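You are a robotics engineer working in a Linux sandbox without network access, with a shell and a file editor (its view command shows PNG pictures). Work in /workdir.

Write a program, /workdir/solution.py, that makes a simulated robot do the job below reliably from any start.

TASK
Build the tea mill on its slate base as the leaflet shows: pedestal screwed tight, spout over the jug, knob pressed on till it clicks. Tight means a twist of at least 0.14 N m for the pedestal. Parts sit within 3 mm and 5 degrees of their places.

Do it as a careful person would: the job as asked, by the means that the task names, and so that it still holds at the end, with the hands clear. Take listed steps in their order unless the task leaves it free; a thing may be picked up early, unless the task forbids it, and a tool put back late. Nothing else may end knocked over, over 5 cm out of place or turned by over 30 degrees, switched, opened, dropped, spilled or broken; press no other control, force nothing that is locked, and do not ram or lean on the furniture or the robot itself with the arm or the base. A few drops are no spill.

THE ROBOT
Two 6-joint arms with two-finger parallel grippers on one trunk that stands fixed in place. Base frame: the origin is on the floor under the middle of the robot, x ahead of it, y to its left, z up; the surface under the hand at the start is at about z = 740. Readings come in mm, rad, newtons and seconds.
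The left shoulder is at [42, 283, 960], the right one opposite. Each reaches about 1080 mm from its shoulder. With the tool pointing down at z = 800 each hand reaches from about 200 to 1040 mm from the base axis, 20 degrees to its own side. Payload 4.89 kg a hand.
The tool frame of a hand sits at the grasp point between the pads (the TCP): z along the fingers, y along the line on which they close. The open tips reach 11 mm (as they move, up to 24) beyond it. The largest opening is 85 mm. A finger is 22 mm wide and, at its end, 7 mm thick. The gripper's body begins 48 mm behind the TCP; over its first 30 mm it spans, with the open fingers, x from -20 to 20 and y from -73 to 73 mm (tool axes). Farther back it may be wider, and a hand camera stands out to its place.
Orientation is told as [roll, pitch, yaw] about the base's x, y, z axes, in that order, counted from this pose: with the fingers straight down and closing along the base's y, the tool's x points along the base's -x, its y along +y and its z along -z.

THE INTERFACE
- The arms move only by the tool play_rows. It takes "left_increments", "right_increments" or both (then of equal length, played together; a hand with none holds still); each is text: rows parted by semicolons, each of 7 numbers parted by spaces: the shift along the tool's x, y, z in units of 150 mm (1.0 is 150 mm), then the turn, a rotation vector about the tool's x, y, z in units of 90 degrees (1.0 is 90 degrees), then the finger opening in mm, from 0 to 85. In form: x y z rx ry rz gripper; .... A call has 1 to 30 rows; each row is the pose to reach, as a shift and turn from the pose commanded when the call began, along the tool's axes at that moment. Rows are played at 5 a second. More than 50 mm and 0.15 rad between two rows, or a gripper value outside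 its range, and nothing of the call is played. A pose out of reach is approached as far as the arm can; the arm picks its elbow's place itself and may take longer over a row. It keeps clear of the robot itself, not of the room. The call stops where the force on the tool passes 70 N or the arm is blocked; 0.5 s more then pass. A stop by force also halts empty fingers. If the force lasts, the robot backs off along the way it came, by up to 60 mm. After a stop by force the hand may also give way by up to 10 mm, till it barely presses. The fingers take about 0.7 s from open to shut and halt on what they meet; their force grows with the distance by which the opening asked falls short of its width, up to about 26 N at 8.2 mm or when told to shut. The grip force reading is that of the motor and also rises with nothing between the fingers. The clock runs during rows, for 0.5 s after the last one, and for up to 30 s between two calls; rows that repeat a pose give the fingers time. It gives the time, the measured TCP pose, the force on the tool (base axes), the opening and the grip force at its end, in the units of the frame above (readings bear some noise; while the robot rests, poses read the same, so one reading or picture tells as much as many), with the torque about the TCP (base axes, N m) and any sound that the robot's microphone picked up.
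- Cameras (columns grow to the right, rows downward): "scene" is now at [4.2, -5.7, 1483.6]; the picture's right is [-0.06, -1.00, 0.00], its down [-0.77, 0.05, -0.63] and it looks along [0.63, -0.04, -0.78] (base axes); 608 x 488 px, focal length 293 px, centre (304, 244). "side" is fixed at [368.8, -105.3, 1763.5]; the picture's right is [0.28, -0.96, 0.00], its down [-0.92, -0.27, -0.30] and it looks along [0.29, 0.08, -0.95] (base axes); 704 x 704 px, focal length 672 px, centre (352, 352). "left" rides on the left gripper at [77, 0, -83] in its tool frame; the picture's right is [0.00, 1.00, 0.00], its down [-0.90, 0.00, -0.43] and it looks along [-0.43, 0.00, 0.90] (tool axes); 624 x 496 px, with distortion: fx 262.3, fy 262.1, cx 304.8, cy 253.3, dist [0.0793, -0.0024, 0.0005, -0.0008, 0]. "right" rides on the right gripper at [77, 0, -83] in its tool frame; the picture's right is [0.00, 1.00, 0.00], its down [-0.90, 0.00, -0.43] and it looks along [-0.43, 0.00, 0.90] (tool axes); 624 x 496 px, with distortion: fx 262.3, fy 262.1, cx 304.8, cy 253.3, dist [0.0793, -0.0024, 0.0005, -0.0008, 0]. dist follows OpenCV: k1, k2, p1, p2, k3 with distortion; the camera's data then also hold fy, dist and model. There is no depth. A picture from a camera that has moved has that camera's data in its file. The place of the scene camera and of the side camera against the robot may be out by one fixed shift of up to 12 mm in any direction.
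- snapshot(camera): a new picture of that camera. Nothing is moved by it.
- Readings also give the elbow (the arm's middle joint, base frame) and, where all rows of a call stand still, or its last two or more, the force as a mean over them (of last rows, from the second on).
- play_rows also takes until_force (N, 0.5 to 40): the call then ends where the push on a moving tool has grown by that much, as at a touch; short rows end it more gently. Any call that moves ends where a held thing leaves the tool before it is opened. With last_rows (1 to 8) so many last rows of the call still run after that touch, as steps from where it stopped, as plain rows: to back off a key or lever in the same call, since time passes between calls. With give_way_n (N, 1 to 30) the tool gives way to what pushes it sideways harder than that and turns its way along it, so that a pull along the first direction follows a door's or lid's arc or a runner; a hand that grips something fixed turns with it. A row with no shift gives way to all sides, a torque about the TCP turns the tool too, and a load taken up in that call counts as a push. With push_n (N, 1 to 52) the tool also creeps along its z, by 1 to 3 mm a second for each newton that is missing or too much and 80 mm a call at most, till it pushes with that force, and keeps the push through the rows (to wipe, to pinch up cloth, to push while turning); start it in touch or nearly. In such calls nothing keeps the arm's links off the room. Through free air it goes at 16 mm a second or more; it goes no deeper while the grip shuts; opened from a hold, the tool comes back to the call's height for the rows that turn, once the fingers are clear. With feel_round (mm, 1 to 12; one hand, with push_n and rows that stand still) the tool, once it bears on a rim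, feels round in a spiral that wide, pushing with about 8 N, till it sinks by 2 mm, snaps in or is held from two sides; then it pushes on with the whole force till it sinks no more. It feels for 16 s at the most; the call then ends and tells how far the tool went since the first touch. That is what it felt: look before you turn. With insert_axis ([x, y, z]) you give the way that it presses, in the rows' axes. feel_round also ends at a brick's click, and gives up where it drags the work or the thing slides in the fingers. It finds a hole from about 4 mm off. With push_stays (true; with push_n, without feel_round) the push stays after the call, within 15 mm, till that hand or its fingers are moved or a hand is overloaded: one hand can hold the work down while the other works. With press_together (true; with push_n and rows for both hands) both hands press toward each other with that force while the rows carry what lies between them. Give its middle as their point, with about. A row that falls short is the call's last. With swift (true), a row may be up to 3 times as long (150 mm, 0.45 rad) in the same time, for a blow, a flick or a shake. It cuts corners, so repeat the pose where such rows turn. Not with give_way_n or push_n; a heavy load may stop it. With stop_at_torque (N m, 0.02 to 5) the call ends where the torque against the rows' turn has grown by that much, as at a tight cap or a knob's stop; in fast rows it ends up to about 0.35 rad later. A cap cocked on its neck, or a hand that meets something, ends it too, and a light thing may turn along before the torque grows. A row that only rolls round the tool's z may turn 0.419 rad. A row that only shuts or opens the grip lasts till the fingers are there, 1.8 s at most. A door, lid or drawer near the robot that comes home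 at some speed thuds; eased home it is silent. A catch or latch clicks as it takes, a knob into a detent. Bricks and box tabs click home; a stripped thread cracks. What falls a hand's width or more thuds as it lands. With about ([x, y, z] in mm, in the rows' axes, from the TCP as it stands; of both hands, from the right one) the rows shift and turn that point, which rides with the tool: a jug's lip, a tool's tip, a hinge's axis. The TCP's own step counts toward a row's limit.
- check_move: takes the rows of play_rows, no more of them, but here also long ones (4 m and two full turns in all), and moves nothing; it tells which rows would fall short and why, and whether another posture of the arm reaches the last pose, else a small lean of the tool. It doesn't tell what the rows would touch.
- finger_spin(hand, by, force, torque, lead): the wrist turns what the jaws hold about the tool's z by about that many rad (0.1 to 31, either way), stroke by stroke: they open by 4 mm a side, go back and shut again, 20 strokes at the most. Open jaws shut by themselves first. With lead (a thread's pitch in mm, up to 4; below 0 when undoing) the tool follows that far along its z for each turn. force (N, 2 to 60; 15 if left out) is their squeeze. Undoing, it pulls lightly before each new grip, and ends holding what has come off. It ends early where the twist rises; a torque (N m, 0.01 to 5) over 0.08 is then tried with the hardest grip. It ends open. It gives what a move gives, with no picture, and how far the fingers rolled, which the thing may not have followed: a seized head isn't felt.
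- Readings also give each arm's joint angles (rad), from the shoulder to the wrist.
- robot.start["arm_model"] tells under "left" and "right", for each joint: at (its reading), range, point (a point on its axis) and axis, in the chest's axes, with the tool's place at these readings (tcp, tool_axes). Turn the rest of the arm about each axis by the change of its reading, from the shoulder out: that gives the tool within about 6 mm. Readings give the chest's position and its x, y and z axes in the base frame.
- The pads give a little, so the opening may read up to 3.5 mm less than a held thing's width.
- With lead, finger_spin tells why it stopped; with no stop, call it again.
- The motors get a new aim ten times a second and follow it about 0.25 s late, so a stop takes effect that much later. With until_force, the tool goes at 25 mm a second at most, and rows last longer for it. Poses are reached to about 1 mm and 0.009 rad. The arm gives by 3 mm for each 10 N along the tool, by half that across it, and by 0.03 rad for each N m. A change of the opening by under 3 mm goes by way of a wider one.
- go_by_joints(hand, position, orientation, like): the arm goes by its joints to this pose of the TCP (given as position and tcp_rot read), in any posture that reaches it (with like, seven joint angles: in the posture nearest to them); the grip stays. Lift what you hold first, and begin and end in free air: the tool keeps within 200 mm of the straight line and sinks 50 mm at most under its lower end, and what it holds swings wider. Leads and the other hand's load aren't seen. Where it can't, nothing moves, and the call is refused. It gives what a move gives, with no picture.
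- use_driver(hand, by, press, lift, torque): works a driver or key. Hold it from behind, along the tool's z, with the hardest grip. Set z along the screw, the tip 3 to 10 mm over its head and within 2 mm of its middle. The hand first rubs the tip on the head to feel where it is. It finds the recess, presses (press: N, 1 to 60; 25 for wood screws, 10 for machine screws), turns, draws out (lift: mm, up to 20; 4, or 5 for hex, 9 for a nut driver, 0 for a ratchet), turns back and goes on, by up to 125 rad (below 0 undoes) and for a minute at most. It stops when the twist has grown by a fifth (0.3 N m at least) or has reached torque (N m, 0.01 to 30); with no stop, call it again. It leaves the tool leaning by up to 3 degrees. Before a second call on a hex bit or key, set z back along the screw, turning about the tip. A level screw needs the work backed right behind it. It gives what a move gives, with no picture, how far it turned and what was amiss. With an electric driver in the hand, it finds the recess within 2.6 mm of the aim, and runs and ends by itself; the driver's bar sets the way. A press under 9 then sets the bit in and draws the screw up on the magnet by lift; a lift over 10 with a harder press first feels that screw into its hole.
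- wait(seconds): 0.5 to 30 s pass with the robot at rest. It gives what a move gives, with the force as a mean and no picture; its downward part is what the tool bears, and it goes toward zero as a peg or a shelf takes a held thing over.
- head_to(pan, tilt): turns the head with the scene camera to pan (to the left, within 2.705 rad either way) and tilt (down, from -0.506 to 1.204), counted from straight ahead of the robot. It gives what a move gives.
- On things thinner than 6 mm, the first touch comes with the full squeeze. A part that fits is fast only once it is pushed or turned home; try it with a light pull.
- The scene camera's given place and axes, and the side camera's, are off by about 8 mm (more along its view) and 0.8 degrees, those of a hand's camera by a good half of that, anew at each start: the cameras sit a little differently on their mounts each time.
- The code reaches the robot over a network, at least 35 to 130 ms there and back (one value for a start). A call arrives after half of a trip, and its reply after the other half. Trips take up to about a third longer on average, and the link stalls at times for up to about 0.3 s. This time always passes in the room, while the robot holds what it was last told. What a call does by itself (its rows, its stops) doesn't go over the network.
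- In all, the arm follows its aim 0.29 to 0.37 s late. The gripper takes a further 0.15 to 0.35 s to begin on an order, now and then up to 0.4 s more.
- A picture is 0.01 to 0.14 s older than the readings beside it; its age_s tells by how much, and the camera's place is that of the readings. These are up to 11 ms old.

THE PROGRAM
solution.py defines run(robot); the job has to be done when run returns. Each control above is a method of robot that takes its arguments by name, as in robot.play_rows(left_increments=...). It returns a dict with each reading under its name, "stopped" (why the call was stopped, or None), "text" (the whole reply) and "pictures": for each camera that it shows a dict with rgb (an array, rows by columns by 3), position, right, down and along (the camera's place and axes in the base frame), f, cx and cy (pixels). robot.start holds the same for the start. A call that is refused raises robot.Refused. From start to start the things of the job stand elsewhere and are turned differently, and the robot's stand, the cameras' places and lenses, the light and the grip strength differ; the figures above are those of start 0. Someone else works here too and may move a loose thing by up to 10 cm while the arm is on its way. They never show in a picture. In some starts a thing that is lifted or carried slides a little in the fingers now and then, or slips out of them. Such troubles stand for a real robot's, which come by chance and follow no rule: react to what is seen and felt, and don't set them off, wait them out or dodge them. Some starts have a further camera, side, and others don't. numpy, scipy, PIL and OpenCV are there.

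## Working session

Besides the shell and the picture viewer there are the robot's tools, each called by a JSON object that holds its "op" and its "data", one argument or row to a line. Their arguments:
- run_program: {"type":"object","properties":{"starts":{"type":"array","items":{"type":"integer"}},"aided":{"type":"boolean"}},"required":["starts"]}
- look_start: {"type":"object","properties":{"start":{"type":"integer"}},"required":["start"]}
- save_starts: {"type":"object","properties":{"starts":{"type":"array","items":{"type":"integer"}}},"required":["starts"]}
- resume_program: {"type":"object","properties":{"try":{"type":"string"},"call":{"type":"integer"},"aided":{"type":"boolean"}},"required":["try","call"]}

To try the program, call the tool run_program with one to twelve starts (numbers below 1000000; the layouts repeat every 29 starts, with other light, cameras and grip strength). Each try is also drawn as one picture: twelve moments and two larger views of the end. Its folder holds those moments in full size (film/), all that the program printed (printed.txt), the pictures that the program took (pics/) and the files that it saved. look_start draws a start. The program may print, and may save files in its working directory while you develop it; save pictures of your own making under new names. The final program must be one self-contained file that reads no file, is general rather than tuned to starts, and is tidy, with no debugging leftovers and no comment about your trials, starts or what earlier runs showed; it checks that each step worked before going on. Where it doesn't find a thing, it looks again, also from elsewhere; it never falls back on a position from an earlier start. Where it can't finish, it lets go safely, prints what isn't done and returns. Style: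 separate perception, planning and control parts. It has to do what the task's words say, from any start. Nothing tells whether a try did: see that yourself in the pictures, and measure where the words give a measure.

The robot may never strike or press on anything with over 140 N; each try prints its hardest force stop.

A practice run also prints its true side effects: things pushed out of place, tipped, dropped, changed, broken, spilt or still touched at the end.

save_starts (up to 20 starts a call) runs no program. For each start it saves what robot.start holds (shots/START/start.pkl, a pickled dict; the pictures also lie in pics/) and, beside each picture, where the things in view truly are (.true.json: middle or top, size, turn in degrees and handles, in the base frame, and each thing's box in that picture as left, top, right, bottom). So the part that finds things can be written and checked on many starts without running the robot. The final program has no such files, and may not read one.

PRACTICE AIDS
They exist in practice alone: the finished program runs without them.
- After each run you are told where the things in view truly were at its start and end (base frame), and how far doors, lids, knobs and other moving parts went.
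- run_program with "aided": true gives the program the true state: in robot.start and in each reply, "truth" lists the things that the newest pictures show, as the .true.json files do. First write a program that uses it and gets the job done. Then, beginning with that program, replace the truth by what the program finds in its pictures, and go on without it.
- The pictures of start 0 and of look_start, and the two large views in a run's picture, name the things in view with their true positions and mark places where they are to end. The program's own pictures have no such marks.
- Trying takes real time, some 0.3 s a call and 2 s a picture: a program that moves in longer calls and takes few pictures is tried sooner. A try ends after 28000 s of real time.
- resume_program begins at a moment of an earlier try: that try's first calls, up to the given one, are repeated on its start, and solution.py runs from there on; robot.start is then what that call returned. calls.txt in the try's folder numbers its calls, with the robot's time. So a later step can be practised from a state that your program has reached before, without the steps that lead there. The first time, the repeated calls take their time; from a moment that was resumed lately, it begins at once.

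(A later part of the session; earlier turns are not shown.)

{"op": "run_program", "data": {
  "starts": [59,60,61,62,63,64,65,66,67,68,69,71],
  "aided": true
}}

```text
start 59: the program ran to its end; ended at 405 s after 83 calls; force stops 0; side effects: none; picture: runs/013_start59/film.png
truly, at the start (base frame, mm): slate base middle [535.0, -180.0, 756.0], turned -90.0 degrees; spout dish middle [752.0, -549.0, 755.0], turned -150.0 degrees; blue seal ring middle [361.0, 10.0, 744.0], turned -11.0 degrees; valve core middle [675.0, -88.0, 753.0], turned 84.0 degrees; brewing pot middle [792.0, 185.0, 769.0], turned 89.0 degrees; steel strainer middle [364.0, -199.0, 755.0], turned -50.0 degrees; brewing pot lid middle [553.0, 218.0, 751.0], turned 171.0 degrees; serving jug middle [348.0, -305.0, 768.0], turned 150.0 degrees; sipping cup middle [520.0, -403.0, 766.0], turned 103.0 degrees; sipping cup middle [678.0, -209.0, 758.0], turned -92.0 degrees; pedestal middle [470.0, 134.0, 780.0], turned 90.0 degrees; wooden knob middle [608.0, -561.0, 750.0], turned -105.0 degrees; mill parts board middle [584.0, 65.0, 750.0], turned -90.0 degrees; mill ware board middle [580.0, -430.0, 744.0], turned -90.0 degrees; tea mill leaflet middle [828.0, -83.0, 873.0], turned -90.0 degrees
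truly, at the end (base frame, mm): slate base middle [535.0, -180.0, 756.0], turned -90.0 degrees; spout dish middle [752.0, -549.0, 755.0], turned -150.0 degrees; blue seal ring middle [361.0, 10.0, 744.0], turned -11.0 degrees; valve core middle [675.0, -88.0, 753.0], turned 84.0 degrees; brewing pot middle [792.0, 185.0, 769.0], turned 89.0 degrees; steel strainer middle [364.0, -199.0, 755.0], turned -50.0 degrees; brewing pot lid middle [553.0, 218.0, 751.0], turned 171.0 degrees; serving jug middle [348.0, -305.0, 768.0], turned 150.0 degrees; sipping cup middle [520.0, -403.0, 766.0], turned 103.0 degrees; sipping cup middle [678.0, -209.0, 758.0], turned -92.0 degrees; pedestal middle [547.0, -105.0, 792.0], turned 75.0 degrees; wooden knob middle [608.0, -561.0, 750.0], turned -105.0 degrees; mill ware board middle [580.0, -430.0, 744.0], turned -90.0 degrees
jug: the arm didn't get there: it fell short
jug: the arm didn't get there: it fell short
jug: the arm didn't get there: it fell short
jug: the arm didn't get there: it fell short
jug: the arm didn't get there: it fell short
jug: the arm didn't get there: it fell short
jug: the arm didn't get there: it fell short
jug: the arm didn't get there: it fell short
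The job isn't done: the jug couldn't be fitted.
Not fitted: jug, cup 1, cup 2, spout dish, seal ring, valve core, pot, strainer, lid, knob

start 60: the program ran to its end; ended at 1709 s after 494 calls; force stops 0; side effects: none; picture: runs/013_start60/film.png
truly, at the start (base frame, mm): slate base middle [598.0, 92.0, 756.0], turned -179.0 degrees; spout dish middle [504.0, -167.0, 762.0], turned -78.0 degrees; blue seal ring middle [380.0, 388.0, 744.0], turned -7.0 degrees; valve core middle [784.0, 385.0, 753.0], turned -78.0 degrees; brewing pot middle [630.0, 270.0, 777.0], turned -90.0 degrees; steel strainer middle [710.0, 270.0, 763.0], turned -90.0 degrees; brewing pot lid middle [633.0, 430.0, 756.0], turned 21.0 degrees; serving jug middle [816.0, -269.0, 768.0], turned -61.0 degrees; sipping cup middle [728.0, -231.0, 766.0], turned 86.0 degrees; sipping cup middle [604.0, -344.0, 758.0], turned 30.0 degrees; pedestal middle [491.0, 285.0, 776.0], turned 59.0 degrees; wooden knob middle [504.0, -53.0, 750.0], turned -131.0 degrees; mill parts board middle [630.0, 320.0, 750.0], turned -90.0 degrees; mill ware board middle [630.0, -180.0, 744.0], turned -90.0 degrees; tea mill leaflet middle [892.0, 79.0, 873.0], turned -83.0 degrees
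truly, at the end (base frame, mm): slate base middle [598.0, 92.0, 756.0], turned -179.0 degrees; spout dish middle [662.0, 81.0, 832.0], turned -179.0 degrees; blue seal ring middle [673.0, 82.0, 833.0], turned -51.0 degrees; valve core middle [673.0, 82.0, 849.0], turned -100.0 degrees; brewing pot middle [674.0, 81.0, 866.0], turned -112.0 degrees; steel strainer middle [675.0, 81.0, 889.0], turned -112.0 degrees; brewing pot lid middle [679.0, 76.0, 914.0], turned -15.0 degrees; serving jug middle [594.0, 80.0, 784.0], turned -39.0 degrees; sipping cup middle [509.0, 127.0, 774.0], turned 72.0 degrees; sipping cup middle [511.0, 54.0, 774.0], turned 45.0 degrees; pedestal middle [673.0, 82.0, 792.0], turned 42.0 degrees; wooden knob middle [504.0, -53.0, 750.0], turned -131.0 degrees; folded blue work t-shirt middle [489.0, -664.0, 769.0], turned -89.0 degrees; folded blue work t-shirt middle [506.0, -659.0, 749.0], turned -91.0 degrees; mill parts board middle [630.0, 320.0, 750.0], turned -90.0 degrees; mill ware board middle [630.0, -180.0, 744.0], turned -90.0 degrees
lid: it slipped out of the fingers
lid: it slipped out of the fingers
lid: it isn't to be seen
lid: it isn't to be seen
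lid: it isn't to be seen
lid: it isn't to be seen
lid: it isn't to be seen
lid: it isn't to be seen
The job isn't done: the lid couldn't be fitted.
Not fitted: lid, knob

start 61: the program ran to its end; ended at 668 s after 160 calls; force stops 0; side effects: none; picture: runs/013_start61/film.png
truly, at the start (base frame, mm): slate base middle [535.0, -80.0, 756.0], turned -90.0 degrees; spout dish middle [329.0, -328.0, 755.0], turned -58.0 degrees; blue seal ring middle [694.0, 199.0, 752.0], turned 79.0 degrees; valve core middle [422.0, -33.0, 753.0], turned 72.0 degrees; brewing pot middle [345.0, 195.0, 769.0], turned -109.0 degrees; steel strainer middle [595.0, 134.0, 763.0], turned 3.0 degrees; brewing pot lid middle [553.0, 284.0, 755.0], turned 6.0 degrees; serving jug middle [662.0, -197.0, 768.0], turned -89.0 degrees; sipping cup middle [736.0, -396.0, 758.0], turned 101.0 degrees; sipping cup middle [606.0, -287.0, 766.0], turned -176.0 degrees; pedestal middle [518.0, 193.0, 780.0], turned 64.0 degrees; wooden knob middle [360.0, -181.0, 750.0], turned 76.0 degrees; mill parts board middle [580.0, 170.0, 750.0], turned -90.0 degrees; mill ware board middle [541.0, -344.0, 744.0], turned -89.0 degrees; tea mill leaflet middle [861.0, -37.0, 873.0], turned -89.0 degrees
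truly, at the end (base frame, mm): slate base middle [535.0, -80.0, 756.0], turned -90.0 degrees; spout dish middle [329.0, -328.0, 755.0], turned -58.0 degrees; blue seal ring middle [694.0, 199.0, 752.0], turned 78.0 degrees; valve core middle [422.0, -33.0, 753.0], turned 72.0 degrees; brewing pot middle [345.0, 195.0, 769.0], turned -109.0 degrees; steel strainer middle [595.0, 134.0, 763.0], turned 2.0 degrees; brewing pot lid middle [553.0, 284.0, 755.0], turned 6.0 degrees; serving jug middle [547.0, -83.0, 784.0], turned -75.0 degrees; sipping cup middle [572.0, -167.0, 774.0], turned 138.0 degrees; sipping cup middle [498.0, -168.0, 774.0], turned 125.0 degrees; pedestal middle [547.0, -5.0, 792.0], turned 70.0 degrees; wooden knob middle [360.0, -181.0, 750.0], turned 76.0 degrees; mill ware board middle [541.0, -344.0, 744.0], turned -89.0 degrees; mill parts board middle [580.0, 170.0, 750.0], turned -90.0 degrees
spout dish: the arm didn't get there: it fell short
spout dish: the arm didn't get there: it fell short
spout dish: the arm didn't get there: it fell short
spout dish: the arm didn't get there: it fell short
spout dish: the arm didn't get there: it fell short
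spout dish: the arm didn't get there: it fell short
spout dish: the arm didn't get there: it fell short
spout dish: the arm didn't get there: it fell short
The job isn't done: the spout dish couldn't be fitted.
Not fitted: spout dish, seal ring, valve core, pot, strainer, lid, knob

start 62: the program ran to its end; ended at 1268 s after 379 calls; force stops 0; side effects: none; picture: runs/013_start62/film.png
truly, at the start (base frame, mm): slate base middle [601.0, -24.0, 756.0], turned 1.0 degrees; spout dish middle [415.0, -197.0, 755.0], turned -167.0 degrees; blue seal ring middle [502.0, 304.0, 744.0], turned -143.0 degrees; valve core middle [646.0, 378.0, 753.0], turned 164.0 degrees; brewing pot middle [583.0, 104.0, 769.0], turned -103.0 degrees; steel strainer middle [775.0, 217.0, 763.0], turned 7.0 degrees; brewing pot lid middle [604.0, 320.0, 759.0], turned 80.0 degrees; serving jug middle [692.0, -279.0, 776.0], turned -141.0 degrees; sipping cup middle [648.0, -180.0, 766.0], turned 91.0 degrees; sipping cup middle [869.0, -226.0, 758.0], turned -94.0 degrees; pedestal middle [756.0, 115.0, 772.0], turned -135.0 degrees; wooden knob middle [845.0, -317.0, 750.0], turned 102.0 degrees; mill parts board middle [680.0, 270.0, 750.0], turned -90.0 degrees; mill ware board middle [658.0, -257.0, 744.0], turned -88.0 degrees; tea mill leaflet middle [950.0, 97.0, 873.0], turned -85.0 degrees
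truly, at the end (base frame, mm): slate base middle [601.0, -24.0, 756.0], turned 1.0 degrees; spout dish middle [537.0, -13.0, 832.0], turned -1.0 degrees; blue seal ring middle [526.0, -14.0, 833.0], turned -166.0 degrees; valve core middle [526.0, -13.0, 849.0], turned 120.0 degrees; brewing pot middle [526.0, -13.0, 866.0], turned -105.0 degrees; steel strainer middle [527.0, -13.0, 889.0], turned -15.0 degrees; brewing pot lid middle [526.0, -13.0, 909.0], turned 36.0 degrees; serving jug middle [603.0, -12.0, 784.0], turned -59.0 degrees; sipping cup middle [689.0, -60.0, 774.0], turned 61.0 degrees; sipping cup middle [688.0, 15.0, 774.0], turned -54.0 degrees; pedestal middle [526.0, -12.0, 792.0], turned -151.0 degrees; wooden knob middle [526.0, -13.0, 922.0], turned 147.0 degrees; mill ware board middle [658.0, -257.0, 744.0], turned -88.0 degrees; folded blue work t-shirt middle [539.0, -714.0, 769.0], turned -89.0 degrees
pedestal: it slipped out of the fingers
The tea mill is built.

start 63: the program ran to its end; ended at 1250 s after 373 calls; force stops 0; side effects: none; picture: runs/013_start63/film.png
truly, at the start (base frame, mm): slate base middle [585.0, 70.0, 756.0], turned -90.0 degrees; spout dish middle [497.0, -186.0, 761.0], turned 161.0 degrees; blue seal ring middle [432.0, 163.0, 744.0], turned 148.0 degrees; valve core middle [747.0, 351.0, 761.0], turned 164.0 degrees; brewing pot middle [515.0, 391.0, 777.0], turned -109.0 degrees; steel strainer middle [728.0, 110.0, 755.0], turned 2.0 degrees; brewing pot lid middle [821.0, 349.0, 751.0], turned 144.0 degrees; serving jug middle [813.0, -224.0, 768.0], turned -80.0 degrees; sipping cup middle [526.0, -343.0, 758.0], turned -153.0 degrees; sipping cup middle [662.0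, -212.0, 766.0], turned 58.0 degrees; pedestal middle [711.0, 208.0, 772.0], turned -22.0 degrees; wooden knob middle [427.0, 54.0, 750.0], turned 34.0 degrees; mill ware board middle [630.0, -180.0, 744.0], turned -90.0 degrees; mill parts board middle [629.0, 341.0, 750.0], turned -96.0 degrees; tea mill leaflet middle [889.0, 49.0, 873.0], turned -93.0 degrees
truly, at the end (base frame, mm): slate base middle [585.0, 70.0, 756.0], turned -90.0 degrees; spout dish middle [596.0, 135.0, 832.0], turned -91.0 degrees; blue seal ring middle [597.0, 146.0, 833.0], turned 148.0 degrees; valve core middle [596.0, 145.0, 849.0], turned 162.0 degrees; brewing pot middle [597.0, 145.0, 866.0], turned -131.0 degrees; steel strainer middle [596.0, 144.0, 889.0], turned 2.0 degrees; brewing pot lid middle [595.0, 143.0, 909.0], turned 121.0 degrees; serving jug middle [596.0, 68.0, 784.0], turned -73.0 degrees; sipping cup middle [622.0, -18.0, 774.0], turned -132.0 degrees; sipping cup middle [548.0, -17.0, 774.0], turned 153.0 degrees; pedestal middle [597.0, 145.0, 792.0], turned -15.0 degrees; wooden knob middle [595.0, 143.0, 922.0], turned 56.0 degrees; folded blue work t-shirt middle [489.0, -664.0, 769.0], turned -89.0 degrees; mill parts board middle [630.0, 341.0, 750.0], turned -96.0 degrees; folded blue work t-shirt middle [506.0, -659.0, 749.0], turned -91.0 degrees
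spout dish: it slipped out of the fingers
The tea mill is built.

start 64: the program ran to its end; ended at 1560 s after 408 calls; force stops 0; side effects: none; picture: runs/013_start64/film.png
truly, at the start (base frame, mm): slate base middle [535.0, 70.0, 756.0], turned -90.0 degrees; spout dish middle [681.0, -297.0, 759.0], turned -173.0 degrees; blue seal ring middle [382.0, 259.0, 744.0], turned 126.0 degrees; valve core middle [410.0, 324.0, 753.0], turned 179.0 degrees; brewing pot middle [591.0, 446.0, 769.0], turned 94.0 degrees; steel strainer middle [779.0, 391.0, 755.0], turned -175.0 degrees; brewing pot lid middle [592.0, 289.0, 759.0], turned 139.0 degrees; serving jug middle [371.0, -117.0, 768.0], turned -148.0 degrees; sipping cup middle [551.0, -143.0, 766.0], turned -114.0 degrees; sipping cup middle [492.0, -346.0, 758.0], turned 155.0 degrees; pedestal middle [476.0, 306.0, 780.0], turned 162.0 degrees; wooden knob middle [431.0, 25.0, 750.0], turned 156.0 degrees; mill parts board middle [580.0, 320.0, 750.0], turned -90.0 degrees; mill ware board middle [580.0, -180.0, 744.0], turned -90.0 degrees; tea mill leaflet middle [872.0, 88.0, 873.0], turned -91.0 degrees
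truly, at the end (base frame, mm): slate base middle [535.0, 70.0, 756.0], turned -90.0 degrees; spout dish middle [546.0, 135.0, 832.0], turned -89.0 degrees; blue seal ring middle [545.0, 145.0, 833.0], turned 138.0 degrees; valve core middle [546.0, 146.0, 849.0], turned 156.0 degrees; brewing pot middle [546.0, 146.0, 866.0], turned 75.0 degrees; steel strainer middle [545.0, 145.0, 889.0], turned 163.0 degrees; brewing pot lid middle [545.0, 144.0, 909.0], turned 116.0 degrees; serving jug middle [546.0, 67.0, 784.0], turned -164.0 degrees; sipping cup middle [498.0, -18.0, 774.0], turned -25.0 degrees; sipping cup middle [571.0, -17.0, 774.0], turned 178.0 degrees; pedestal middle [546.0, 145.0, 792.0], turned 161.0 degrees; wooden knob middle [545.0, 144.0, 922.0], turned 178.0 degrees; mill parts board middle [580.0, 320.0, 750.0], turned -90.0 degrees; folded blue work t-shirt middle [439.0, -664.0, 769.0], turned -89.0 degrees; folded blue work t-shirt middle [456.0, -659.0, 749.0], turned -91.0 degrees; mill ware board middle [580.0, -180.0, 744.0], turned -90.0 degrees
jug: it isn't where it was
knob: it isn't where it was
knob: it isn't where it was
knob: it isn't where it was
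knob: it isn't where it was
knob: it isn't where it was
knob: it isn't where it was
The tea mill is built.

start 65: the program ran to its end; ended at 792 s after 207 calls; force stops 0; side effects: none; picture: runs/013_start65/film.png
truly, at the start (base frame, mm): slate base middle [506.0, 96.0, 756.0], turned -168.0 degrees; spout dish middle [602.0, -96.0, 763.0], turned 168.0 degrees; blue seal ring middle [353.0, 404.0, 744.0], turned 16.0 degrees; valve core middle [411.0, 378.0, 753.0], turned 66.0 degrees; brewing pot middle [558.0, 329.0, 777.0], turned 103.0 degrees; steel strainer middle [647.0, 381.0, 763.0], turned -165.0 degrees; brewing pot lid middle [551.0, 448.0, 751.0], turned -51.0 degrees; serving jug middle [587.0, -305.0, 766.0], turned -179.0 degrees; sipping cup middle [721.0, -336.0, 758.0], turned -128.0 degrees; sipping cup middle [496.0, -143.0, 766.0], turned 15.0 degrees; pedestal middle [770.0, 386.0, 772.0], turned 121.0 degrees; wooden knob middle [336.0, -181.0, 750.0], turned 65.0 degrees; mill ware board middle [580.0, -151.0, 744.0], turned -85.0 degrees; mill parts board middle [580.0, 320.0, 750.0], turned -90.0 degrees; tea mill leaflet middle [860.0, 17.0, 873.0], turned -86.0 degrees
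truly, at the end (base frame, mm): slate base middle [506.0, 96.0, 756.0], turned -168.0 degrees; spout dish middle [571.0, 97.0, 832.0], turned -167.0 degrees; blue seal ring middle [353.0, 404.0, 744.0], turned 16.0 degrees; valve core middle [411.0, 378.0, 753.0], turned 66.0 degrees; brewing pot middle [558.0, 329.0, 777.0], turned 103.0 degrees; steel strainer middle [647.0, 381.0, 763.0], turned -165.0 degrees; brewing pot lid middle [551.0, 448.0, 751.0], turned -51.0 degrees; serving jug middle [505.0, 84.0, 784.0], turned -7.0 degrees; sipping cup middle [428.0, 43.0, 774.0], turned -99.0 degrees; sipping cup middle [412.0, 114.0, 774.0], turned 8.0 degrees; pedestal middle [582.0, 99.0, 792.0], turned 104.0 degrees; wooden knob middle [336.0, -181.0, 750.0], turned 65.0 degrees; mill parts board middle [580.0, 320.0, 750.0], turned -90.0 degrees; folded blue work t-shirt middle [439.0, -664.0, 769.0], turned -89.0 degrees; folded blue work t-shirt middle [456.0, -659.0, 749.0], turned -91.0 degrees; mill ware board middle [580.0, -151.0, 744.0], turned -85.0 degrees
seal ring: the arm didn't get there: it fell short
seal ring: the arm didn't get there: it fell short
seal ring: the arm didn't get there: it fell short
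seal ring: the arm didn't get there: it fell short
seal ring: the arm didn't get there: it fell short
seal ring: the arm didn't get there: it fell short
seal ring: the arm didn't get there: it fell short
seal ring: the arm didn't get there: it fell short
The job isn't done: the seal ring couldn't be fitted.
Not fitted: seal ring, valve core, pot, strainer, lid, knob

start 66: the program did not end by itself; ended at 85 s after 45 calls; force stops 0; side effects: none; picture: runs/013_start66/film.png
truly, at the start (base frame, mm): slate base middle [585.0, -30.0, 756.0], turned -90.0 degrees; spout dish middle [541.0, -382.0, 763.0], turned -30.0 degrees; blue seal ring middle [415.0, 168.0, 744.0], turned 171.0 degrees; valve core middle [547.0, 180.0, 761.0], turned 30.0 degrees; brewing pot middle [702.0, 380.0, 769.0], turned -30.0 degrees; steel strainer middle [717.0, 255.0, 763.0], turned 104.0 degrees; brewing pot lid middle [821.0, 295.0, 751.0], turned -20.0 degrees; serving jug middle [754.0, -418.0, 768.0], turned 173.0 degrees; sipping cup middle [717.0, -46.0, 758.0], turned 112.0 degrees; sipping cup middle [560.0, -260.0, 766.0], turned -144.0 degrees; pedestal middle [735.0, 66.0, 772.0], turned -147.0 degrees; wooden knob middle [468.0, -42.0, 750.0], turned 141.0 degrees; mill ware board middle [633.0, -296.0, 744.0], turned -85.0 degrees; mill parts board middle [630.0, 220.0, 750.0], turned -90.0 degrees; tea mill leaflet middle [905.0, -47.0, 873.0], turned -97.0 degrees
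truly, at the end (base frame, mm): slate base middle [585.0, -30.0, 756.0], turned -90.0 degrees; spout dish middle [541.0, -382.0, 763.0], turned -30.0 degrees; blue seal ring middle [415.0, 168.0, 744.0], turned 171.0 degrees; valve core middle [547.0, 180.0, 761.0], turned 30.0 degrees; brewing pot middle [702.0, 380.0, 769.0], turned -30.0 degrees; steel strainer middle [717.0, 255.0, 763.0], turned 104.0 degrees; brewing pot lid middle [821.0, 295.0, 751.0], turned -20.0 degrees; serving jug middle [754.0, -418.0, 768.0], turned 173.0 degrees; sipping cup middle [717.0, -46.0, 758.0], turned 112.0 degrees; sipping cup middle [560.0, -260.0, 766.0], turned -144.0 degrees; pedestal middle [735.0, 66.0, 772.0], turned -147.0 degrees; wooden knob middle [468.0, -42.0, 750.0], turned 141.0 degrees; mill parts board middle [630.0, 220.0, 750.0], turned -90.0 degrees; tea mill leaflet middle [905.0, -47.0, 873.0], turned -97.0 degrees; mill ware board middle [633.0, -296.0, 744.0], turned -85.0 degrees

start 67: the program ran to its end; ended at 1938 s after 610 calls; force stops 0; side effects: none; picture: runs/013_start67/film.png
truly, at the start (base frame, mm): slate base middle [484.0, 76.0, 756.0], turned -33.0 degrees; spout dish middle [437.0, -128.0, 755.0], turned 6.0 degrees; blue seal ring middle [850.0, 298.0, 744.0], turned 61.0 degrees; valve core middle [666.0, 127.0, 753.0], turned 68.0 degrees; brewing pot middle [424.0, 369.0, 769.0], turned -32.0 degrees; steel strainer middle [534.0, 502.0, 755.0], turned -17.0 degrees; brewing pot lid middle [646.0, 266.0, 759.0], turned 75.0 degrees; serving jug middle [630.0, -118.0, 776.0], turned 139.0 degrees; sipping cup middle [726.0, -11.0, 758.0], turned 42.0 degrees; sipping cup middle [645.0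, -234.0, 766.0], turned -79.0 degrees; pedestal middle [729.0, 316.0, 780.0], turned 150.0 degrees; wooden knob middle [643.0, -321.0, 750.0], turned 26.0 degrees; mill ware board middle [630.0, -180.0, 744.0], turned -90.0 degrees; mill parts board middle [630.0, 320.0, 750.0], turned -90.0 degrees; tea mill leaflet middle [891.0, -18.0, 873.0], turned -89.0 degrees
truly, at the end (base frame, mm): slate base middle [484.0, 76.0, 756.0], turned -33.0 degrees; spout dish middle [438.0, 121.0, 832.0], turned -31.0 degrees; blue seal ring middle [429.0, 127.0, 833.0], turned 40.0 degrees; valve core middle [429.0, 127.0, 849.0], turned 46.0 degrees; brewing pot middle [429.0, 126.0, 866.0], turned -76.0 degrees; steel strainer middle [430.0, 127.0, 889.0], turned -63.0 degrees; brewing pot lid middle [431.0, 127.0, 909.0], turned 57.0 degrees; serving jug middle [492.0, 85.0, 784.0], turned 176.0 degrees; sipping cup middle [577.0, 59.0, 774.0], turned 59.0 degrees; sipping cup middle [537.0, -2.0, 774.0], turned -131.0 degrees; pedestal middle [428.0, 127.0, 792.0], turned 148.0 degrees; wooden knob middle [431.0, 127.0, 922.0], turned 77.0 degrees; folded blue work t-shirt middle [489.0, -664.0, 769.0], turned -89.0 degrees; folded blue work t-shirt middle [506.0, -659.0, 749.0], turned -91.0 degrees; mill parts board middle [630.0, 320.0, 750.0], turned -90.0 degrees
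knob: it doesn't sit right
knob: it didn't come fast
knob: it didn't come fast
knob: it didn't come fast
knob: it didn't come fast
knob: it didn't come fast
knob: it didn't come fast
knob: it didn't come fast
The job isn't done: the knob couldn't be fitted.
Not fitted: knob

start 68: the simulator could not run this start; take another

start 69: the simulator could not run this start; take another

start 71: the simulator could not run this start; take another
```

```bash
cd /workdir && ls && wc -l src/* && cat build.sh && ls runs | tail -20
```

```text
build.sh
dev
pics
runs
shots
solution.py
src
start0
tmp
  128 src/a_head.py
  298 src/b_shapes.py
  288 src/c_fit.py
  224 src/d_search.py
  199 src/e_scene.py
  348 src/f_plan.py
  139 src/g_control.py
  354 src/h_job.py
 1978 total
#!/bin/bash
# ./build.sh [dev]
cd /workdir
cat src/[a-z]_*.py > solution.py
[ "$1" = dev ] && cat dev/tail.py >> solution.py
python3 -c "import runpy; runpy.run_path('solution.py')" && wc -l solution.py
010_start51
010_start52
010_start53
011_start0
011_start31
011_start36
011_start42
012_start31
013_start59
013_start60
013_start61
013_start62
013_start63
013_start64
013_start65
013_start66
013_start67
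013_start68
013_start69
013_start71
```

```bash
cd /workdir && cat src/h_job.py
```

```text
# =============================================================================
# The job
# =============================================================================

ATTEMPTS = 8
SCAN_OFFSETS = (0, 35, 70)
FINGER_ROOM = 9.0                  # how much wider than a part the fingers open to let it go


class Builder:
    """Builds the mill with one hand at a time, the other one parked."""

    def __init__(self, robot):
        self.scene = Scene()
        self.hands = [Hand(robot, side, self.scene) for side in ("left", "right")]
        self.hand = self.hands[0]

    # --- Looking ---------------------------------------------------------------

    def use(self, hand):
        if hand is not self.hand:
            self.park()
            self.hand = hand
        return hand

    def park(self):
        self.hand.travel(parking(self.hand.arm), WIDEST)

    def look_at(self, target, rise, count=1, eyes=(), but=()):
        """Pictures of a target from so many sides, other than those of the given eyes."""
        hand, pictures = self.hand, []
        for _ in range(count):
            seen_from = [*eyes, *(picture.pose.origin for picture in pictures)]
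            hand.travel(hand.planner.viewpoint(hand.pose, target, rise, hand.gap, hand.held, seen_from, but))
            pictures.append(hand.picture())
        return pictures

    def scan_table(self, offset):
        """Pictures of the whole table, from both hands."""
        pictures = []
        for hand in self.hands:
            hand.glide(parking(hand.arm))
        for hand in self.hands:
            for pose in scanning(hand.arm, offset):
                hand.glide(pose)
                pictures.append(hand.picture())
            hand.glide(parking(hand.arm))
        return pictures

    def view_slate(self):
        """The slate, and close pictures from all round that agree on where it is."""
        for _ in range(3):
            pictures = []
            for pose in self.hand.planner.views_of_slate(self.hand.gap):
                self.hand.travel(pose)
                pictures.append(self.hand.picture())
            slate = find_slate(SLATE, pictures, square(self.scene.slate.middle, 260), self.scene.table)
            if slate and min(colour_likeness(slate, [picture]) for picture in pictures) > 0.85 * slate.likeness:
                return slate, pictures
            self.scene.slate = find_slate(SLATE, pictures[-1:], TABLE_AREA, self.scene.table) or self.scene.slate
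        raise Trouble("the slate doesn't show clearly")

    def survey(self):
        """Find the slate, calibrate the cameras on it, and find the parts."""
        for offset in SCAN_OFFSETS:
            pictures = self.scan_table(offset)
            for hand in self.hands:
                hand.camera.balance([picture for picture in pictures if picture.camera is hand.camera])
            if self.scene.lay_out(pictures):
                break
        else:
            raise Trouble("the slate isn't to be seen")
        sightings = [(self.scene.slate, pictures)]
        for hand in self.hands:
            self.use(hand)
            sightings.append(self.view_slate())
        self.scene.calibrate([hand.camera for hand in self.hands], sightings, pictures)
        self.scene.map_table(pictures)
        self.scene.search(PARTS, pictures)

    def look_round(self, part):
        """Look for a part round about where it was last seen."""
        place = np.r_[self.scene.last_seen.pop(part)[:2], self.scene.table]
        self.use(min(self.hands, key=lambda hand: norm(hand.arm.shoulder - place) - 150 * (hand is self.hand)))
        pictures = self.look_at(place, 190, 4)
        self.scene.notice_moves(pictures)
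        self.scene.track_slate(pictures)
        self.scene.search([part], pictures, square(place, 220))

    def locate(self, part, attempt):
        """Find again the parts that have gone astray; for this one, search the whole table if need be."""
        for stray in list(self.scene.last_seen):
            self.look_round(stray)
        if part not in self.scene.loose:
            self.park()
            pictures = self.scan_table(SCAN_OFFSETS[(attempt + 1) % len(SCAN_OFFSETS)])
            self.scene.track_slate(showing(self.scene.slate, pictures))
            self.scene.search([other for other in PARTS if other not in self.scene.built], pictures)
        if part not in self.scene.loose:
            raise Trouble("it isn't to be seen")

    def confirm(self, part, pictures):
        self.scene.notice_moves(pictures, part)
        if not self.scene.refit(part, pictures):
            self.scene.lose(part, self.scene.loose[part].middle)
            raise Trouble("it isn't where it was")

    # --- Taking and setting down ---------------------------------------------------

    def best_grasp(self, part):
        grasp = self.hand.planner.grasp(part, self.hand.pose)
        if grasp.cost >= 100:
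            raise Trouble("the fingers can't get at it")
        return grasp

    def choose_hand(self, part):
        def cost(hand):
            distance = norm(self.scene.loose[part].middle - hand.arm.shoulder)
            return (min(hand.planner.grasp(part, hand.pose).cost, 200) + distance / 500 + 0.1 * (hand is not self.hand)
                    + 20 * (not hand.planner.reaches(self.scene.seat(part).origin)))
        return self.use(min(self.hands, key=cost))

    def take_hold(self, part):
        """Look at a loose part from two sides and shut the fingers on it; gives the grasp."""
        hand = self.choose_hand(part)
        eye = hand.planner.grasp(part, hand.pose).hover.outward(CAMERA_IN_TOOL)
        pictures = self.look_at(self.scene.loose[part].middle, 110, eyes=[eye], but=[part])
        self.confirm(part, pictures)
        grasp = self.best_grasp(part)
        hand.travel(grasp.hover, grasp.opening)
        self.confirm(part, pictures + [hand.picture()])
        grasp = self.best_grasp(part)
        hand.travel(grasp.hover, grasp.opening)
        hand.settle(grasp.hover)
        hand.advance(grasp.pose, 5)
        try:
            if norm(hand.pose.origin - grasp.pose.origin) > 3.5:
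                raise Trouble("the fingers met something on the way to it")
            hand.settle(grasp.pose)
            hand.grip(self.scene.loose[part], grasp.width)
        except Trouble:
            hand.open(grasp.opening)
            hand.glide(grasp.hover, 10)
            raise
        del self.scene.loose[part]
        return grasp

    def let_go(self, part):
        """Open the fingers and draw them clear of the part."""
        hand = self.hand
        depth = fingertip(hand.gap) - hand.held.points[:, 2].min()
        self.scene.loose[part] = hand.open(hand.gap + FINGER_ROOM)
        hand.withdraw(depth + HOVER)

    def set_down(self, part):
        """Stand the held part on a free spot from where it can be taken to its seat."""
        hand, seat = self.hand, self.scene.seat(part).origin
        able = [other.planner for other in self.hands if other.planner.reaches(seat)]

        def suits(place):
            return any(planner.reaches(place) for planner in able)

        hand.picture()
        for _ in range(3):
            goal = hand.planner.resting(hand.held, hand.gap, hand.pose, suits)
            planned = hand.held
            hand.travel(goal.shifted(UP * HOVER))
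            hand.picture()
            if planned.pose.axis @ hand.held.pose.axis > np.cos(0.1):
                hand.advance(goal.shifted(-UP * 8), 3)
                if hand.load.points[:, 2].min() < self.scene.table + 8:
                    return self.let_go(part)
                self.scene.rule_out(hand.load.middle)
                hand.glide(hand.pose.shifted(UP * HOVER), 10)
        raise Trouble("it can't be set down")

    # --- Fitting ---------------------------------------------------------------------

    def sight_seat(self, part, pictures):
        """Bring the slate and the part below up to date; gives the tool's pose with the part seated."""
        hand, scene = self.hand, self.scene
        if not scene.track_slate(pictures):
            pictures = self.look_at(scene.slate.middle, 260, 2)
            if not scene.track_slate(pictures):
                raise Trouble("the slate isn't where it was")
        if part.base:
            scene.refit_built(part.base, pictures)
        goal = hand.planner.seating(part, hand.held, hand.gap, hand.pose)
        if goal is None:
            raise Trouble("the hand can't put it on its seat")
        return goal

    def aim(self, part):
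        """Bring the held part just over its seat; gives the tool's pose with the part seated."""
        hand, seat = self.hand, self.scene.seat(part)
        rise = part.entry + 45 + hand.held.points[:, 2].max()
        pictures = self.look_at(seat.origin, rise, but=[part.base])
        goal = self.sight_seat(part, pictures)
        for _ in range(4):
            hand.travel(goal.shifted(UP * (part.entry + HOVER)))
            pictures = [*pictures, hand.picture()]
            former, goal = goal, self.sight_seat(part, pictures)
            if norm(former.twist_to(goal) * [1, 1, 1, 50, 50, 25]) < 4:
                mouth = goal.shifted(UP * (part.entry + 3))
                hand.glide(mouth, 8)
                hand.settle(mouth)
                return goal
            pictures = pictures[-1:]
        raise Trouble("its seat doesn't keep still")

    def insert(self, part):
        """Lower the held part till it bears on its seat."""
        hand = self.hand
        allowed = 7.0 if part.fastening == "screw" else max(2.0, 0.45 * part.entry)
        for feel in (False, False, True):
            goal = self.aim(part)
            hand.advance(goal.shifted(-UP * 4), 3)
            if feel and (hand.pose.origin - goal.origin)[2] > allowed:
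                hand.press(8, feel_round=3)
            if (hand.pose.origin - goal.origin)[2] <= allowed:
                return
            hand.glide(Pose(np.r_[hand.pose.origin[:2], goal.origin[2] + part.entry + HOVER], hand.pose.axes), 10)
        raise Trouble("it doesn't go onto its seat")

    def inspect(self, part):
        """Look at a part that was let go on its seat; tells whether it sits right."""
        pictures = [self.hand.picture()]
        pictures += self.look_at(self.scene.loose[part].middle, 100, eyes=[pictures[0].pose.origin], but=[part])
        self.scene.track_slate(pictures)
        return self.scene.check_seated(part, pictures)

    def screw_tight(self, part):
        """Screw the part between the fingers down its stud; tells whether it came tight."""
        hand = self.hand
        self.scene.loose[part] = Thing(part.shape, self.scene.seat(part))
        tight = any(hand.spin(12) for _ in range(4))
        hand.withdraw(part.shape.body.height - part.tips + HOVER)
        return tight

    def snap_on(self):
        """Press the held part on; tells whether it clicked."""
        for force in (8, 14, 20):
            if not self.hand.heard("snap"):
                self.hand.press(force)
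        return self.hand.heard("snap")

    def fasten(self, part):
        """Make fast the held part, which bears on its seat, let it go and check it."""
        if part.fastening == "screw":
            fast = self.screw_tight(part)
        else:
            fast = part.fastening != "snap" or self.snap_on()
            self.let_go(part)
        if not self.inspect(part):
            raise Trouble("it doesn't sit right")
        if not fast:
            self.scene.loose[part] = self.scene.built.pop(part)
            raise Trouble("it didn't come fast")

    def handle(self, part):
        """Take a loose part one step on: upright, within reach of its seat, or onto it."""
        lying, threaded = self.scene.loose[part].pose.tilt > LEANING, self.scene.on_thread(part)
        grasp = self.take_hold(part)
        hand = self.hand
        if threaded:
            hand.spin(-4)
            return self.fasten(part)
        hand.glide(hand.pose.shifted(UP * (grasp.depth + 10)), 10)
        if lying or not hand.planner.reaches(self.scene.seat(part).origin):
            return self.set_down(part)
        hand.sounds.clear()
        self.insert(part)
        if part.fastening == "screw":
            hand.press(6)
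        self.fasten(part)

    # --- The steps ---------------------------------------------------------------------

    def persist(self, part, finished):
        """Handle a part, starting anew after each trouble, till `finished` holds."""
        for attempt in range(ATTEMPTS):
            try:
                if self.hand.held:
                    self.set_down(part)
                if finished():
                    return
                self.locate(part, attempt)
                self.handle(part)
            except Dropped as trouble:
                print(f"{part.name}: {trouble}")
                self.scene.lose(part, self.hand.pose.origin)
                self.hand.open(self.hand.gap + 60)
                self.hand.withdraw(40)
            except Trouble as trouble:
                print(f"{part.name}: {trouble}")
        if not finished():
            raise Stuck(f"the {part.name} couldn't be fitted")

    def align_spout(self):
        """Check that the spout is over the jug, and nudge it there if it has turned."""
        scene, part = self.scene, next(part for part in PARTS if part.shape is DISH)
        for tries_left in range(3, -1, -1):
            pictures = self.look_at(scene.built[part].pose.outward([55, 0, 22]), 150, 2, but=[part])
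            scene.track_slate(pictures)
            if scene.misfit(part, scene.refit_built(part, pictures))[2] < 0.04:
                return
            if not tries_left:
                raise Stuck("the spout isn't over the jug")
            pinches = {hand: hand.planner.spout_pinch(part, hand.pose) for hand in self.hands}
            hand = self.use(min(pinches, key=lambda hand: pinches[hand].cost))
            pinch = pinches[hand]
            if pinch.cost < 100:
                hand.travel(pinch.hover, pinch.opening)
                hand.settle(pinch.hover)
                hand.advance(pinch.pose, 5)
                hand.settle(pinch.pose)
                hand.open(pinch.width)
                hand.open(pinch.opening)
                hand.glide(pinch.hover, 10)

    def build(self):
        scene = self.scene
        self.survey()
        for part in PARTS:
            if part in scene.loose and scene.loose[part].pose.tilt > LEANING:
                self.persist(part, lambda: part in scene.built
                             or part in scene.loose and scene.loose[part].pose.tilt < LEANING)
        for part in PARTS:
            self.persist(part, lambda: part in scene.built)
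        self.align_spout()

    def finish(self):
        """Leave the hands empty and clear, and tell what is missing."""
        missing = [part for part in PARTS if part not in self.scene.built]
        try:
            if self.hand.held:
                self.set_down(missing[0])
            if self.scene.slate:
                self.park()
        except Trouble as trouble:
            print(f"The hand couldn't be cleared: {trouble}")
        if missing:
            print("Not fitted:", ", ".join(part.name for part in missing))


def run(robot):
    builder = Builder(robot)
    try:
        builder.build()
        print("The tea mill is built.")
    except (Trouble, Stuck) as trouble:
        print(f"The job isn't done: {trouble}.")
    finally:
        builder.finish()
```

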